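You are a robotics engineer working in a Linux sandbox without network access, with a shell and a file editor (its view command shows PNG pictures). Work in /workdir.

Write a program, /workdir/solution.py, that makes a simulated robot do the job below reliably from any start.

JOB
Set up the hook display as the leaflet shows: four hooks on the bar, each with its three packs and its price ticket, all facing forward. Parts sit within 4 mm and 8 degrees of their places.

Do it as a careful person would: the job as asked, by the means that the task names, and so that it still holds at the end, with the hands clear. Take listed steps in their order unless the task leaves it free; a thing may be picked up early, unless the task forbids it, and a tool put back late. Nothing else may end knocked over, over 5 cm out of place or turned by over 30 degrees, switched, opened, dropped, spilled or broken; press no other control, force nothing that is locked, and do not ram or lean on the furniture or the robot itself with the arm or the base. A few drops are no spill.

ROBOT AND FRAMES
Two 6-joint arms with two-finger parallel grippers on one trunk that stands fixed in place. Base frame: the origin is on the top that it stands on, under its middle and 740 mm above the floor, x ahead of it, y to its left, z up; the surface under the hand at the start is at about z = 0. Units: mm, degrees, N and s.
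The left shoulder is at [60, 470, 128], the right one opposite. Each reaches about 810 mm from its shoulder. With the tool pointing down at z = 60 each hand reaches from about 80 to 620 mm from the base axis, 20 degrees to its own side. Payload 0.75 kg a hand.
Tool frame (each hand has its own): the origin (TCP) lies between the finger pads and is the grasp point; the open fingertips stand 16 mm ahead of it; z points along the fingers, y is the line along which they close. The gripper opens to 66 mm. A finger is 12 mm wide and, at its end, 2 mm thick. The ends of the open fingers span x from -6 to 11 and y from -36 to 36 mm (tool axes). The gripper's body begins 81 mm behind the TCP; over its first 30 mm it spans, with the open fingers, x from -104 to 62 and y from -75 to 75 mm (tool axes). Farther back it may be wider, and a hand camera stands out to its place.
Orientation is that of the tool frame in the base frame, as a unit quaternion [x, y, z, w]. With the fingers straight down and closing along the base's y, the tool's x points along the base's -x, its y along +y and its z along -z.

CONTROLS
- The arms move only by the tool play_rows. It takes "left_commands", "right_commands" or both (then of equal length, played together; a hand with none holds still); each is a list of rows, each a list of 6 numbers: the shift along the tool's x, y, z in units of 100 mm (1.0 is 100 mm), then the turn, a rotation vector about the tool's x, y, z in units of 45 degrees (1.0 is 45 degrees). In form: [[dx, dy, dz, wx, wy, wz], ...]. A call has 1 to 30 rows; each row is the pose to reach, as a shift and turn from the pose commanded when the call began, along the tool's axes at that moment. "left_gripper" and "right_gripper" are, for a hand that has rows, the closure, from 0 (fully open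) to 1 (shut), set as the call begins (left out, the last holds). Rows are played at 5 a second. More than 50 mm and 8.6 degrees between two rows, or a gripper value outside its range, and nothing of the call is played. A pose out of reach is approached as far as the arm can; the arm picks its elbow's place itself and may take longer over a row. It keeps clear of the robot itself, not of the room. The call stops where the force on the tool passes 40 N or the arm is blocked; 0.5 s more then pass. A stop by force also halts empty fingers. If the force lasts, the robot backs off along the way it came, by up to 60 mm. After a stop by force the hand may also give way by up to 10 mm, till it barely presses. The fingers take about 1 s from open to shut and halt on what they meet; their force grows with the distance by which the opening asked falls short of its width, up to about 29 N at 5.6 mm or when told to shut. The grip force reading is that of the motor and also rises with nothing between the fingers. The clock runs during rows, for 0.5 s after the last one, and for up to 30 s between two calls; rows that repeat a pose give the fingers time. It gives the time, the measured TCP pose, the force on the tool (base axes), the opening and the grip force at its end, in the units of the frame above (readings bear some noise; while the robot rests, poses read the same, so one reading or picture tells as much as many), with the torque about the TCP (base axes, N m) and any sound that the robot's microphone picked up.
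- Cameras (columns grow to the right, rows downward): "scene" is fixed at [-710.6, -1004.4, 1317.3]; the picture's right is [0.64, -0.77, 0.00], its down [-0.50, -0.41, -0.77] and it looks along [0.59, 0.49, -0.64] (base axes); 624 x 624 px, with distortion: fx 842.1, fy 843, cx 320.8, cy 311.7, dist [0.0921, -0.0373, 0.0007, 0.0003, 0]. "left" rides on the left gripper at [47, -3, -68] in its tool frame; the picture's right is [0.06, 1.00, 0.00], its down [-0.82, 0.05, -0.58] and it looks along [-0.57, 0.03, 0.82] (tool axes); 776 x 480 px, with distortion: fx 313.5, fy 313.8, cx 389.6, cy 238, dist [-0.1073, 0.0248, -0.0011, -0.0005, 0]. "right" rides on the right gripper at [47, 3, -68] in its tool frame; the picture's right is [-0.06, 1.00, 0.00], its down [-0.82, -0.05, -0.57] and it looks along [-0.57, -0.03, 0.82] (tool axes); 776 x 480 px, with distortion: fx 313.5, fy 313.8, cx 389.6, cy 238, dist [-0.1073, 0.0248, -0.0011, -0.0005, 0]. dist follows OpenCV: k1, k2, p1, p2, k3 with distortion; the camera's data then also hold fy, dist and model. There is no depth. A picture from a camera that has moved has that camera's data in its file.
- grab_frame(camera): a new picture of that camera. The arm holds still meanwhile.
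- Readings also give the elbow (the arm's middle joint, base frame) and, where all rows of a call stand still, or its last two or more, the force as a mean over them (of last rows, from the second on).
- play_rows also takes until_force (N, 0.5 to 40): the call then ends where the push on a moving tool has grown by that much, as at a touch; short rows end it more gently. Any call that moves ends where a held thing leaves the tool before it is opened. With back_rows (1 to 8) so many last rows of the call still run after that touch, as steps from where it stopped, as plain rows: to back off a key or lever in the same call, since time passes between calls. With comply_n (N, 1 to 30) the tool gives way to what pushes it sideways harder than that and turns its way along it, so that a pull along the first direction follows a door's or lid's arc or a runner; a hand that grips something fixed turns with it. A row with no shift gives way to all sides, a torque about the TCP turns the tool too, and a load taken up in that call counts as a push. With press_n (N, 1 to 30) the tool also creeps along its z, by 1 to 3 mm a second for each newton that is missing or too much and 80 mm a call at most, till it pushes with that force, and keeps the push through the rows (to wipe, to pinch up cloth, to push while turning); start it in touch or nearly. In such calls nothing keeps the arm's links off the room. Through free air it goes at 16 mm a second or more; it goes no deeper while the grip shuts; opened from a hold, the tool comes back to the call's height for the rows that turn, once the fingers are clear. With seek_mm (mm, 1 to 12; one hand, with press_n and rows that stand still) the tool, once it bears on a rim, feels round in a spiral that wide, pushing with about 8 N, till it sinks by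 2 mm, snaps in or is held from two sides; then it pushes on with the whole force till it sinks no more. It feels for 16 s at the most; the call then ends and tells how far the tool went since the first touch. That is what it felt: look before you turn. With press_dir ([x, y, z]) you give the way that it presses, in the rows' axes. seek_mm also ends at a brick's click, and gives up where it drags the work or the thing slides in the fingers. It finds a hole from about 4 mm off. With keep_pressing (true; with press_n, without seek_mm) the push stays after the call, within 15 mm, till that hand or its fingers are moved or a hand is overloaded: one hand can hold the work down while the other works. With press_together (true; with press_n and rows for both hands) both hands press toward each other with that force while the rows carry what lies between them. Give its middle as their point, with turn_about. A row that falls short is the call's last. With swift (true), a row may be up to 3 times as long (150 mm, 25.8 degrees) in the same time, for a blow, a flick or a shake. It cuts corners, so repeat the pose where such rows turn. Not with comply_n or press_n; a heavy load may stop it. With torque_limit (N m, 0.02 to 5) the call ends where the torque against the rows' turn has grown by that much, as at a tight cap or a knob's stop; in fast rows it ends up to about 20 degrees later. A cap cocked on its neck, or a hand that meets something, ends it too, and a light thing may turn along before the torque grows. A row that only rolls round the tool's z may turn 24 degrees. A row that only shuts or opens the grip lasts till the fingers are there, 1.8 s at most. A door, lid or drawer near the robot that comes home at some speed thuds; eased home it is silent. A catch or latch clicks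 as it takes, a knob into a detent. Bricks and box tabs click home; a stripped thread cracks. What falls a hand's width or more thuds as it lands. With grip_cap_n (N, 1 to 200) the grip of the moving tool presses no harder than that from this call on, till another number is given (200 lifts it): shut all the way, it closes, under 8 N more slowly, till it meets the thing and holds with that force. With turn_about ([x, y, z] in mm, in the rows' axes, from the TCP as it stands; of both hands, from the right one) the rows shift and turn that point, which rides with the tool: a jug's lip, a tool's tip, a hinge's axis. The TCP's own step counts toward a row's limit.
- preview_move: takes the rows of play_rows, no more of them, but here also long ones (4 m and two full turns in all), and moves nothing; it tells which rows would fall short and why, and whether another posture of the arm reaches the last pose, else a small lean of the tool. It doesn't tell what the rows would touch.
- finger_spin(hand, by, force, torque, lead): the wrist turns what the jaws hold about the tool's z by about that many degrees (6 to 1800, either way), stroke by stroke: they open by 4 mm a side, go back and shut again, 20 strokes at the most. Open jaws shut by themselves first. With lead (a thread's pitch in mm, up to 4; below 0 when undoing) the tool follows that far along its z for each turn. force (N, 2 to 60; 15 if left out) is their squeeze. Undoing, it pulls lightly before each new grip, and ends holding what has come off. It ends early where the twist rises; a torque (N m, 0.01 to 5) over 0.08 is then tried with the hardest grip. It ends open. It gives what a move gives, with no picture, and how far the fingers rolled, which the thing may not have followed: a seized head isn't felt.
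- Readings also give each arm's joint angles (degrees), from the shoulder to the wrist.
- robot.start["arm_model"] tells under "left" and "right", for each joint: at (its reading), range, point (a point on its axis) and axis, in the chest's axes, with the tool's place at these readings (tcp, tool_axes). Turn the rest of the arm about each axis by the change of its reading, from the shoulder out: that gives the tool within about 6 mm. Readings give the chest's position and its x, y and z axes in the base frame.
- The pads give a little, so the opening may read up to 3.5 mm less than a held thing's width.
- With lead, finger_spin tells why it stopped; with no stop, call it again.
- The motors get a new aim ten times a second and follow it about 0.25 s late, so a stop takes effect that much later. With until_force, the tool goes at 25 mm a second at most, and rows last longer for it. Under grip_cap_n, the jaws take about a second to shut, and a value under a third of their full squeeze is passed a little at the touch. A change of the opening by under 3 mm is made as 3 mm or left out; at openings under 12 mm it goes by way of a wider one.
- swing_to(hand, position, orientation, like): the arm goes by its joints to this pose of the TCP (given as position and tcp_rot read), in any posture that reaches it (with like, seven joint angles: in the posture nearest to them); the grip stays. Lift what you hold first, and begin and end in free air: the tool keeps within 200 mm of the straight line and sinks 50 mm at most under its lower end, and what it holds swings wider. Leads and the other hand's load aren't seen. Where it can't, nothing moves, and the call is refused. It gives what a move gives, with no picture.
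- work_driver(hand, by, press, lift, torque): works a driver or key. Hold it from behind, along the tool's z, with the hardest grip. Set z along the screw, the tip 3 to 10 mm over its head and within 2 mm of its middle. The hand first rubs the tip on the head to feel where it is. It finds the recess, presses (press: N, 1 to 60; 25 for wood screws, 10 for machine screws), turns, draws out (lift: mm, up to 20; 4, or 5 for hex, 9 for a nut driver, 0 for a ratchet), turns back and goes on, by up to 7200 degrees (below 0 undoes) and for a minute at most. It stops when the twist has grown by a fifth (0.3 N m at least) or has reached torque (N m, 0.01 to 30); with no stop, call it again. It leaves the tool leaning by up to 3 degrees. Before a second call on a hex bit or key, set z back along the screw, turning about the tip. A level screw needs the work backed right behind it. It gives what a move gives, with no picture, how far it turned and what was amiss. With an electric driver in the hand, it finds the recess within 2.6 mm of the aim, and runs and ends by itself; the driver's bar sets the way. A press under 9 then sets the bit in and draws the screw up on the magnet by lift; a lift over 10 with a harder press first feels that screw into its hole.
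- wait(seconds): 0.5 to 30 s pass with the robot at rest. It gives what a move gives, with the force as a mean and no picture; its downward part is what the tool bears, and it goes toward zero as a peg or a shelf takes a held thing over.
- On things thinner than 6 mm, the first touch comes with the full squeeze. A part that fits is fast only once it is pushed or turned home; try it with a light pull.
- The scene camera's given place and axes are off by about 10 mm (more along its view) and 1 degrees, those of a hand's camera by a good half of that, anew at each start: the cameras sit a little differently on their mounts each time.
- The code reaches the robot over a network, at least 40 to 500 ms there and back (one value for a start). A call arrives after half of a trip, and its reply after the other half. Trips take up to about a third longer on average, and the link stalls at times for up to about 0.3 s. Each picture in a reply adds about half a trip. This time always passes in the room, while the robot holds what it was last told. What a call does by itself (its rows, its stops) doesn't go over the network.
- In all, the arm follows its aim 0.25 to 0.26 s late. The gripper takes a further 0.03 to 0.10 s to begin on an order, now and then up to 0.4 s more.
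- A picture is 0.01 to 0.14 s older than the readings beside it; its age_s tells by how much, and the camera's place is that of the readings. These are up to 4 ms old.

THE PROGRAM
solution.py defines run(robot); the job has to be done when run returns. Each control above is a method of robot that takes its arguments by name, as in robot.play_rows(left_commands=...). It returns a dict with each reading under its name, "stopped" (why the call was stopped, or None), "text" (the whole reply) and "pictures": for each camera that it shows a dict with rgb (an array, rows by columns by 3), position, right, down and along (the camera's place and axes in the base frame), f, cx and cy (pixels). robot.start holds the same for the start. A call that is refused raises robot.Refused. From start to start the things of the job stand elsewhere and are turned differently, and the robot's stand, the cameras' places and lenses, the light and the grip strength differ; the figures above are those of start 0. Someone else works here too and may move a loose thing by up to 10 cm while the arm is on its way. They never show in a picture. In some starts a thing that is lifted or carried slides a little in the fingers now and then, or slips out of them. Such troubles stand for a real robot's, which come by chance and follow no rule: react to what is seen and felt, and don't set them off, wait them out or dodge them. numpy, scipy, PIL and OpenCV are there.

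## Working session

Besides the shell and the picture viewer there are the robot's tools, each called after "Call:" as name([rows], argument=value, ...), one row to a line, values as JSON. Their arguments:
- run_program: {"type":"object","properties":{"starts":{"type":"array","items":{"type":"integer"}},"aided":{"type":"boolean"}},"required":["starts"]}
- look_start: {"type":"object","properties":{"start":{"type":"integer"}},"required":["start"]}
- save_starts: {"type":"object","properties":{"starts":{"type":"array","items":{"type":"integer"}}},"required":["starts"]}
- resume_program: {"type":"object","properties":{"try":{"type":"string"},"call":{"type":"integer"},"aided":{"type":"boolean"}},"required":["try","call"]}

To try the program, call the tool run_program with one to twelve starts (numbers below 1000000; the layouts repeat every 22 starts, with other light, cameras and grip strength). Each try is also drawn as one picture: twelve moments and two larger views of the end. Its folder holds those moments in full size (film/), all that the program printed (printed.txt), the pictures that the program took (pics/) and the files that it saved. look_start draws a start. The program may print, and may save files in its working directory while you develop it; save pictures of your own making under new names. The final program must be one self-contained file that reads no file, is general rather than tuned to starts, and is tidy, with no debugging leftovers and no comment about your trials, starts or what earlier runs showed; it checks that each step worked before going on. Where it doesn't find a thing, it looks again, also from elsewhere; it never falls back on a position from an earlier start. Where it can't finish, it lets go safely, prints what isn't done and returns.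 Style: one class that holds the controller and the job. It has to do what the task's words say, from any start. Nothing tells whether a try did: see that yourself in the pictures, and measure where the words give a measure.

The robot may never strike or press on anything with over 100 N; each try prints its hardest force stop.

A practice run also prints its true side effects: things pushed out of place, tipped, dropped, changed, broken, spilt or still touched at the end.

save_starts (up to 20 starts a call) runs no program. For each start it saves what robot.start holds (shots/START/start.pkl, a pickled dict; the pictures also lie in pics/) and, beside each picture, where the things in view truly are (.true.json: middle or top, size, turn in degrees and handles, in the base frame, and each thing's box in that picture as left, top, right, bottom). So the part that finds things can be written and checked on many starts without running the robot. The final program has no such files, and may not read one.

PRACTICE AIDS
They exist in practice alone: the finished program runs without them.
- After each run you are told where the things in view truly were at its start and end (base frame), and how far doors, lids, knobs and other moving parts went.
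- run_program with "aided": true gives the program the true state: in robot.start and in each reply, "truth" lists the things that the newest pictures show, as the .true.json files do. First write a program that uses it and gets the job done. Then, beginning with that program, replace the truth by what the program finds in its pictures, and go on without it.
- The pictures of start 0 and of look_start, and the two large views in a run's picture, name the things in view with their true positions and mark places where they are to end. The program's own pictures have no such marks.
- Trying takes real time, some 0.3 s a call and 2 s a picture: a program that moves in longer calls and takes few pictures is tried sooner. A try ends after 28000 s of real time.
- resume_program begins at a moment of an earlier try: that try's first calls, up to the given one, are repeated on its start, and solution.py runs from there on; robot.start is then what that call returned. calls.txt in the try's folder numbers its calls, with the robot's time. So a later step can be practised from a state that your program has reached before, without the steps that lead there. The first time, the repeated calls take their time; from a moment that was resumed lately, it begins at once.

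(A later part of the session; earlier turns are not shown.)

```bash
cd /workdir && ls -la . src dev && wc -l src/*.py
```

```text
.:
total 160
drwxr-xr-x 11 agent agent   4096 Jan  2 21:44 .
drwxr-xr-x 22 root  root    4096 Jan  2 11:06 ..
drwxr-xr-x  2 agent agent   4096 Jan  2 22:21 __pycache__
-rw-r--r--  1 agent agent 102579 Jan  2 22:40 core.py
-rw-r--r--  1 agent agent    243 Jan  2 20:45 crop.py
drwxr-xr-x  3 agent agent   4096 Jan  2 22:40 dev
drwxr-xr-x  2 agent agent   4096 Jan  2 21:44 old
drwxr-xr-x  2 agent agent   4096 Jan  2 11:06 pics
drwxr-xr-x 22 agent agent   4096 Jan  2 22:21 runs
drwxr-xr-x 26 agent agent   4096 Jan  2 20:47 shots
-rw-r--r--  1 agent agent    429 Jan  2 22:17 solution.py
drwxr-xr-x  2 agent agent   4096 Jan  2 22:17 src
drwxr-xr-x  3 agent agent   4096 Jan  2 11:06 start0
drwxr-xr-x  2 agent agent   4096 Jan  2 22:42 tmp

dev:
total 104
drwxr-xr-x  3 agent agent 4096 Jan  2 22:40 .
drwxr-xr-x 11 agent agent 4096 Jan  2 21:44 ..
drwxr-xr-x  2 agent agent 4096 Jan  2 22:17 __pycache__
-rw-r--r--  1 agent agent 2033 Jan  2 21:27 an1.py
-rw-r--r--  1 agent agent 2311 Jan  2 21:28 an2.py
-rw-r--r--  1 agent agent  536 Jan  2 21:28 an3.py
-rw-r--r--  1 agent agent 1069 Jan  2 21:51 an4.py
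-rw-r--r--  1 agent agent 1648 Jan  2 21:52 an5.py
-rwxr-xr-x  1 agent agent   48 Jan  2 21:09 build.sh
-rw-r--r--  1 agent agent 3548 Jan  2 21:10 cal.py
-rw-r--r--  1 agent agent 1125 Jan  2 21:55 col.py
-rw-r--r--  1 agent agent 5621 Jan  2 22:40 devjob.py
-rw-r--r--  1 agent agent 2346 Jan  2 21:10 fing.py
-rw-r--r--  1 agent agent  804 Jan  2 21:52 hand.py
-rw-r--r--  1 agent agent 1082 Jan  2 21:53 hand2.py
-rw-r--r--  1 agent agent 2212 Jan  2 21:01 lib.py
-rw-r--r--  1 agent agent  487 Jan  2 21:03 mont.py
-rw-r--r--  1 agent agent 1457 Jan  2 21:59 off1.py
-rwxr-xr-x  1 agent agent  281 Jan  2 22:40 par.sh
-rw-r--r--  1 agent agent 1551 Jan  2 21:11 rect.py
-rw-r--r--  1 agent agent 3108 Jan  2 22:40 replay.py
-rw-r--r--  1 agent agent 3077 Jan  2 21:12 shapes.py
-rw-r--r--  1 agent agent 1881 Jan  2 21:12 st.py
-rw-r--r--  1 agent agent 1170 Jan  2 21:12 st2.py
-rw-r--r--  1 agent agent 2200 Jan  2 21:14 st3.py

src:
total 124
drwxr-xr-x  2 agent agent  4096 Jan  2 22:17 .
drwxr-xr-x 11 agent agent  4096 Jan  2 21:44 ..
-rw-r--r--  1 agent agent 10749 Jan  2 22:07 a_geometry.py
-rw-r--r--  1 agent agent  9168 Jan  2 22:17 b_arm.py
-rw-r--r--  1 agent agent 11949 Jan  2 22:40 b_things.py
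-rw-r--r--  1 agent agent 20843 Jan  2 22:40 c_vision.py
-rw-r--r--  1 agent agent 17306 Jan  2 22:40 d_bench.py
-rw-r--r--  1 agent agent  5687 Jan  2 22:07 e_plan.py
-rw-r--r--  1 agent agent 26877 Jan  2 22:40 f_job.py
   269 src/a_geometry.py
   177 src/b_arm.py
   247 src/b_things.py
   374 src/c_vision.py
   324 src/d_bench.py
   125 src/e_plan.py
   543 src/f_job.py
  2059 total
```

```bash
cd /workdir && cat src/a_geometry.py src/b_arm.py
```

```text
"""Sets up the hook display: four hooks on the bar, three packs on each, and the price tickets.

Units are mm, degrees and N. A pose is a 4 x 4 matrix. The frame of every part is the one it has
on the finished display: x away from the robot, y to the left, z up.
"""
import collections
import copy
import functools
import itertools
import math

import cv2
import numpy as np
from scipy.sparse.csgraph import dijkstra
from scipy.spatial.transform import Rotation

X, Y, Z = np.eye(3)
JOINT_AXES = np.array([Z, Y, Y, Z, Y, Z])


# ---------------------------------------------------------------------------------------- poses

def unit(v):
    return v / (np.linalg.norm(v, axis=-1, keepdims=True) + 1e-12)


def turn(vector):
    """Rotation matrix of a rotation vector in degrees."""
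    return cv2.Rodrigues(np.radians(np.asarray(vector, float)))[0]


def turn_of(matrix):
    """Rotation vector of a rotation matrix, in degrees."""
    return Rotation.from_matrix(matrix[:3, :3]).as_rotvec(degrees=True)


def pose(place=(0, 0, 0), rotation=None):
    out = np.eye(4)
    out[:3, 3] = place
    if rotation is not None:
        out[:3, :3] = rotation
    return out


def inverse(p):
    return pose(-p[:3, :3].T @ p[:3, 3], p[:3, :3].T)


def apply(p, points):
    return np.asarray(points, float) @ p[:3, :3].T + p[:3, 3]


def shifted(p, by):
    return pose(p[:3, 3] + by, p[:3, :3])


def nudged(p, step, pivot):
    """The pose shifted by step[:3] and turned by step[3:] about a pivot, all in outer axes."""
    rotation = turn(step[3:])
    return pose(rotation @ (p[:3, 3] - pivot) + pivot + step[:3], rotation @ p[:3, :3])


def difference(a, b, point=(0, 0, 0)):
    """Shift of a point that rides on the pose, and turn, that lead from b to a."""
    return np.r_[apply(a, point) - apply(b, point), turn_of(a[:3, :3] @ b[:3, :3].T)]


def between(a, b, share):
    step = difference(b, a) * share
    return nudged(a, step, a[:3, 3])


def stepped(poses, spacing):
    """Poses along the straight lines through some poses, no farther apart than the spacing."""
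    out = [poses[0]]
    for a, b in zip(poses, poses[1:]):
        count = int(np.linalg.norm(difference(b, a) * [1, 1, 1, 3, 3, 3]) / spacing) + 1
        out += [between(a, b, (k + 1) / count) for k in range(count)]
    return out


def angle(u, v):
    return np.degrees(np.arccos(np.clip(np.dot(unit(u), unit(v)), -1, 1)))


def wrap(degrees):
    return (degrees + 180) % 360 - 180


def bearing(v):
    return np.degrees(np.arctan2(v[1], v[0]))


def pointing(heading, tilt=0.0):
    """Tool axes with the camera looking toward a heading and the fingers leaning that way."""
    return turn(Z * heading) @ turn(Y * -tilt) @ np.diag([-1.0, 1.0, -1.0])


# --------------------------------------------------------------------------------------- shapes

class Solid:
    """A convex solid between two polygons whose corners match."""

    def __init__(self, lower, upper, rounded=False):
        lower, upper = np.array(lower, float), np.array(upper, float)
        n = len(lower)
        self.corners = np.vstack([lower, upper])
        self.faces = [lower, upper] + [self.corners[[i, (i + 1) % n, (i + 1) % n + n, i + n]]
                                       for i in range(n)]
        planes = []
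        for face in self.faces:
            normal = unit(np.cross(face, np.roll(face, -1, 0)).sum(0))
            normal *= np.sign(normal @ (face.mean(0) - self.corners.mean(0)))
            planes.append(np.r_[normal, -(face @ normal).max()])
        self.planes = np.array(planes)
        self.edges = []
        for i in range(n):
            j = (i + 1) % n
            self.edges += [(i, j, 0, 2 + i, False), (i + n, j + n, 1, 2 + i, False),
                           (j, j + n, 2 + i, 2 + j, rounded)]


def prism(outline, axis, low, high):
    """A polygon, given in the two other axes, drawn out along one axis."""
    outline = np.array(outline, float)
    return Solid(np.insert(outline, axis, low, 1), np.insert(outline, axis, high, 1))


def block(x, y, z):
    return prism([(x[0], y[0]), (x[1], y[0]), (x[1], y[1]), (x[0], y[1])], 2, *z)


def rod(start, end, radius):
    start, end = np.array(start, float), np.array(end, float)
    along = unit(end - start)
    across = unit(np.cross(along, Y if abs(along[1]) < 0.9 else X))
    angles = (np.arange(12) + 0.5) * np.pi / 6
    ring = radius * (np.outer(np.cos(angles), across)
                     + np.outer(np.sin(angles), np.cross(along, across)))
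    return Solid(start + ring, end + ring, rounded=True)


class Shape:
    """A union of solids, with points sampled along the edges that a camera can see."""

    def __init__(self, solids, spacing=1.0):
        self.solids, self.spacing = solids, spacing
        self.corners = np.vstack([s.corners for s in solids])
        self.low, self.high = self.corners.min(0), self.corners.max(0)
        self.middle = (self.low + self.high) / 2
        self.radius = np.linalg.norm(self.high - self.middle)
        most = max(len(s.planes) for s in solids)
        self.planes = np.array([np.vstack([s.planes] + [s.planes[:1]] * (most - len(s.planes)))
                                for s in solids], np.float32)
        rows = []
        for solid in solids:
            for i, j, one, other, rounded in solid.edges:
                a, b = solid.corners[i], solid.corners[j]
                n = int(np.linalg.norm(b - a) / spacing + 0.63)
                if n:
                    fixed = np.r_[unit(b - a), solid.planes[one, :3], solid.planes[other, :3], rounded]
                    rows.append(np.c_[a + np.outer((np.arange(n) + 0.5) / n, b - a),
                                      np.tile(fixed, (n, 1))])
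        rows = np.vstack(rows)
        self.points, self.along = rows[:, :3], rows[:, 3:6]
        self.sides, self.rounded = rows[:, 6:12].reshape(-1, 2, 3), rows[:, 12] > 0
        self.rank = np.arange(len(rows)) * 0.6180339887 % 1
        filled = np.zeros(len(rows))
        across = np.cross(self.along, self.sides[:, 0])
        for a in (np.arange(24) + 0.5) * np.pi / 12:
            filled += self.distance(self.points + 0.1 * (np.cos(a) * self.sides[:, 0]
                                                         + np.sin(a) * across)) < 0
        self.real = np.where(self.rounded, filled < 13, (filled != 12) & (filled < 24))
        self.probes = np.vstack([self.corners, self.points[self.real & (self.rank * 4 < spacing)]])

    def skin(self, count):
        """About so many points spread over the surface, and their normals."""
        triangles = [(face[0], a - face[0], b - face[0], plane[:3]) for solid in self.solids
                     for face, plane in zip(solid.faces, solid.planes) for a, b in zip(face[1:], face[2:])]
        corner, u, v, normals = np.array(triangles).transpose(1, 0, 2)
        areas = np.cumsum(np.linalg.norm(np.cross(u, v), axis=1))
        k = np.searchsorted(areas, (np.arange(count) + 0.5) / count * areas[-1])
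        shares = np.outer(np.arange(count), [0.7548777, 0.5698403]) % 1
        shares = np.where(shares.sum(1, keepdims=True) > 1, 1 - shares, shares)
        points = corner[k] + u[k] * shares[:, :1] + v[k] * shares[:, 1:]
        outside = self.distance(points + 0.2 * normals[k]) > 0
        return points[outside], normals[k][outside]

    def distance(self, points):
        """A lower bound of the distance from the shape; below zero inside it."""
        points = np.asarray(points, np.float32)
        return (self.planes[:, :, :3] @ points.T + self.planes[:, :, 3:]).max(1).min(0)

    def hides(self, eye, points, margin):
        """Which points lie behind the shape, grown by a margin, as seen from the eye."""
        start = (self.planes[:, :, :3] @ eye.astype(np.float32) + self.planes[:, :, 3] - margin)[:, :, None]
        rate = self.planes[:, :, :3] @ (points - eye).astype(np.float32).T
        with np.errstate(divide='ignore', invalid='ignore'):
            at = -start / rate
        enter = np.where(rate < 0, at, 0).max(1)
        leave = np.where(rate >= 0, at, 1).min(1)
        return (np.maximum(enter, 0) < np.minimum(leave, 1)).any(0)


def gap(a, at_a, b, at_b, enough):
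    """A lower bound of the distance between two placed shapes, or enough if it is more."""
    relative = inverse(at_b) @ at_a
    for probes, shape in ((apply(relative, a.probes), b), (apply(inverse(relative), b.probes), a)):
        reach = max(enough, 0)
        near = ((probes > shape.low - reach) & (probes < shape.high + reach)).all(1)
        if near.any():
            enough = min(enough, float(shape.distance(probes[near]).min()))
    return enough


def grounded(shape, rotation):
    """The pose of a shape, so turned, that touches the table."""
    return pose(Z * -(shape.corners @ rotation[2]).min(), rotation)


def lowest(placed):
    """The height of the lowest corner of some (shape, pose) pairs."""
    return min((shape.corners @ at[2, :3]).min() + at[2, 3] for shape, at in placed)


class Body:
    """A shape at a pose. With a spread (mm and degrees, base axes) a fit may move it."""

    def __init__(self, shape, at):
        self.shape, self.pose = shape, at
        self.pivot = shape.middle
        self.anchor, self.spread = at, None

    @property
    def middle(self):
        return apply(self.pose, self.shape.middle)

    def loosen(self, spread, anchor=None):
        self.anchor = self.pose if anchor is None else anchor
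        self.spread = np.array(spread, float)
        return self


class Room:
    """The table and some bodies on it, as things to keep clear of."""

    def __init__(self, bodies):
        self.bodies = [(body.shape, body.pose, body) for body in bodies]
        corners = [apply(body.pose, body.shape.corners) for body in bodies]
        self.low = np.reshape([c.min(0) for c in corners], (-1, 3))
        self.high = np.reshape([c.max(0) for c in corners], (-1, 3))

    def gaps(self, placed, enough):
        """Yields (distance, body) for all that is nearer than enough; None stands for the table."""
        for shape, at in placed:
            corners = apply(at, shape.corners)
            low, high = corners.min(0), corners.max(0)
            if low[2] < enough:
                yield low[2], None
            for k in np.flatnonzero(((low - enough < self.high) & (high + enough > self.low)).all(1)):
                distance = gap(shape, at, *self.bodies[k][:2], enough)
                if distance < enough:
                    yield distance, self.bodies[k][2]

    def clearance(self, placed, enough):
        return min((distance for distance, _ in self.gaps(placed, enough)), default=enough)

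    def clear(self, placed, needed):
        return next(self.gaps(placed, needed), None) is None


# ----------------------------------------------------------------------------------------- arms

class Estimate:
    """Unknown numbers that are learnt from linear measurements (a Kalman filter)."""

    def __init__(self, value, spread):
        self.value, self.doubt = np.array(value, float), np.diag(np.square(spread, dtype=float))

    def learn(self, slopes, measured, noise):
        gain = np.linalg.solve(slopes @ self.doubt @ slopes.T + noise, slopes @ self.doubt).T
        self.value = self.value + gain @ (measured - slopes @ self.value)
        self.doubt = self.doubt - gain @ slopes @ self.doubt


def camera_pose(picture):
    """The pose of a hand's camera, turned so that its picture is upright."""
    axes = np.array([picture['right'], picture['down'], picture['along']]).T * [-1, -1, 1]
    return pose(picture['position'], Rotation.from_matrix(axes).as_matrix())


class Arm:
    """What is known of one arm: kinematics, errors of its readings, friction, camera and load.

    Its joints are waist, shoulder, elbow, forearm roll, wrist pitch and wrist roll.
    """

    def __init__(self, name, start):
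        model = start['arm_model'][name]
        chest = np.array(start['chest position'])
        self.name = name
        self.shoulder, elbow, wrist = np.array(model['point'])[[1, 3, 5]] + chest
        self.side = np.sign(self.shoulder[1])
        self.upper, self.fore = np.linalg.norm(elbow - self.shoulder), np.linalg.norm(wrist - elbow)
        self.hand = np.linalg.norm(model['tcp'] + chest - wrist)
        self.note(start)
        crook = self.angles[1] - model['at'][1]
        self.limits = (np.array(model['range'], float)[[0, 1, 3, 4, 5, 6]] + [11, -11]
                       + np.array([0, crook, -crook, 0, 0, 0])[:, None])
        self.limits[2, 0], self.limits[4, 0] = 18, 12
        self.errors = Estimate(np.zeros(21), [1, 1, 1.5, 3, 3, 3, 0.5, 0.5, 0.5,
                                              3, 3, 3, 0.6, 0.6, 0.6, 7, 7, 3, 0.3, 0.3, 0.3])
        self.residue = np.zeros(6), np.zeros(6)
        self.lag = Estimate(np.r_[np.zeros(6), 0, 1, 0.5, 0.5, 0.2, 0, 0.28, 0.18, 0.4, 0.1, 0.1, 0.27,
                                  0, 0.44, 0, 0.1, 0, 0, np.zeros(6)],
                            np.repeat([0.15, 0.2, 0.08, 0.05, 0], 6))
        self.lose_aim()
        self.stated_mount = inverse(self.read) @ camera_pose(start['pictures'][name])
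        self.mount = self.stated_mount
        self.parked = self.joints(pose((260, self.side * 480, 330), pointing(0, 10)))
        self.view = None  # its latest picture
        self.load, self.grip = None, None  # the part that it holds, and how

    def note(self, reply):
        self.read = pose(reply[self.name + '_position'],
                         Rotation.from_quat(reply[self.name + '_tcp_rot']).as_matrix())
        self.width = reply[self.name + '_gripper_width']

    def joints(self, tool):
        """Joint angles with the elbow up and the wrist bent down; out of reach, a straight arm."""
        wrist = tool[:3, 3] - tool[:3, 2] * self.hand - self.shoulder
        cosine = (wrist @ wrist - self.upper ** 2 - self.fore ** 2) / (2 * self.upper * self.fore)
        bend = math.acos(min(max(cosine, -1), 1))
        waist = math.atan2(wrist[1], wrist[0])
        lean = (math.atan2(math.hypot(wrist[0], wrist[1]), wrist[2])
                - math.atan2(self.fore * math.sin(bend), self.upper + self.fore * math.cos(bend)))
        cw, sw, cp, sp = math.cos(waist), math.sin(waist), math.cos(lean + bend), math.sin(lean + bend)
        local = np.array([[cp * cw, cp * sw, -sp], [-sw, cw, 0], [sp * cw, sp * sw, cp]]) @ tool[:3, :3]
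        return np.degrees([waist, lean, bend, math.atan2(local[1, 2], local[0, 2]),
                           math.acos(min(max(local[2, 2], -1), 1)), math.atan2(local[2, 1], -local[2, 0])])

    def frames(self, joints):
        """The pose of each link, at its near end, and that of the tool."""
        frames, at = [], pose(self.shoulder)
        for axis, by, length in zip(JOINT_AXES, joints, (0, self.upper, self.fore, 0, self.hand, 0)):
            frames.append(at @ pose(rotation=turn(axis * by)))
            at = shifted(frames[-1], frames[-1][:3, 2] * length)
        return np.array(frames)

    def slack(self, joints):
        """Degrees to the nearest end of a joint's range."""
        return min((joints - self.limits[:, 0]).min(), (self.limits[:, 1] - joints).min())

    def levers(self, joints):
        """How the tool moves for a degree of each joint, and a measure of each joint's load."""
        frames = self.frames(joints)
        points, axes = frames[:, :3, 3], np.einsum('kij,kj->ki', frames[:, :3, :3], JOINT_AXES)
        masses = np.array([(points[1] + points[2]) / 2, (points[2] + points[4]) / 2, (points[4] + points[5]) / 2])
        carried = np.array([[1, 1, 1], [1, 1, 1], [0, 1, 1], [0, 0, 1], [0, 0, 1], [0, 0, 0]])
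        moments = np.cross(carried @ masses - carried.sum(1)[:, None] * points, -Z)
        return (np.vstack([np.radians(np.cross(axes, points[5] - points)).T, axes.T]),
                (moments * axes).sum(1) / [800, 800, 400, 100, 100, 100])

    def error_slopes(self, read):
        """How joint offsets, sag, and offsets of tool and base would move the tool."""
        levers, loads = self.levers(self.joints(read))
        swing = np.vstack([np.radians(np.cross(np.eye(3), read[:3, 3] - self.shoulder)).T, np.eye(3)])
        return np.hstack([levers, (levers * loads)[:, [1, 2, 4]], np.kron(np.eye(2), read[:3, :3]),
                          np.eye(6)[:, :3], swing])

    def error(self, read):
        joints, rest = self.residue
        fading = np.exp(-np.sum((self.joints(read) - joints) ** 2) / (2 * 35 ** 2))
        return self.error_slopes(read) @ self.errors.value + rest * fading

    def truly(self, read):
        return nudged(read, self.error(read), read[:3, 3])

    def reading_for(self, tool):
        read = tool
        for _ in range(3):
            read = nudged(tool, -self.error(read), tool[:3, 3])
        return read

    @property
    def tool(self):
        return self.truly(self.read)

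    @property
    def angles(self):
        return self.joints(self.read)

    def calibrate(self, tool, doubt):
        """Learns from the tool's true pose, as a picture showed it."""
        slopes, measured = self.error_slopes(self.read), difference(tool, self.read)
        self.errors.learn(slopes, measured, 4 * doubt + np.diag([0.8] * 3 + [0.15] * 3) ** 2)
        self.residue = self.angles, measured - slopes @ self.errors.value

    def lag_slopes(self, joints, ways):
        """Terms of the angle between each joint and its command after a move these ways: offset,
        sag, friction, friction under load, and the error of the commanded pose as tracked here."""
        levers, loads = self.levers(joints)
        away = self.frames(joints)[5, :3, 3] - self.aim_pivot
        swing = np.vstack([np.radians(np.cross(np.eye(3), away)).T, np.eye(3)])
        return np.hstack([np.diag(term) for term in (np.ones(6), loads, -ways, -ways * abs(loads))]
                         + [np.linalg.lstsq(levers, np.c_[np.eye(6)[:, :3], swing], rcond=0.02)[0]])

    def command(self, joints, ways):
        """The pose to command so that the joints, in spite of sag and friction, get there."""
        return self.frames(joints - self.lag_slopes(joints, ways) @ self.lag.value)[5]

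    def learn_lag(self, ways):
        joints, moved = self.angles, ways != 0
        slopes, lag = self.lag_slopes(joints, ways), joints - self.joints(self.aim)
        surprise = lag - slopes @ self.lag.value
        self.lag.doubt[:6, :6] += np.eye(6) * 0.02 ** 2
        self.lag.learn(slopes, lag, np.diag(np.where(moved, 0.18, 0.8) ** 2 * (1 + (surprise / 0.6) ** 2)))
        self.aim = nudged(self.aim, self.lag.value[-6:], self.aim_pivot)
        self.lag.value[-6:] = 0

    def lose_aim(self):
        """Guesses the commanded pose anew, as at the start or after a call was cut short."""
        self.aim_pivot = self.read[:3, 3]
        self.lag.doubt[-6:], self.lag.doubt[:, -6:] = 0, 0
        self.lag.doubt[-6:, -6:] = np.diag([4, 4, 5, 0.7, 0.7, 0.5]) ** 2
        self.aim = self.command(self.angles, np.zeros(6))

    def reach(self, tool):
        """The joint readings that bring the tool truly to a pose, or None."""
        joints = self.joints(self.reading_for(tool))
        return joints if self.slack(joints) >= 0 else None

    def links(self, joints, width):
        """The shapes of fingers, hand, forearm and upper arm, with their poses."""
        frames = self.frames(joints)
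        tool = self.truly(frames[5])
        return ([(shape, tool @ at) for shape, at in fingers(width)]
                + [(HAND, tool), (FOREARM, frames[2]), (UPPER_ARM, frames[1])])

    def laden(self, joints):
        """The same with the fingers as they are now, and with the load."""
        links = self.links(joints, self.width)
        return links + ([(self.load.shape, links[2][1] @ inverse(self.grip.tool))] if self.load else [])

    def bodies(self):
        return [Body(*link) for link in self.laden(self.angles)]
```

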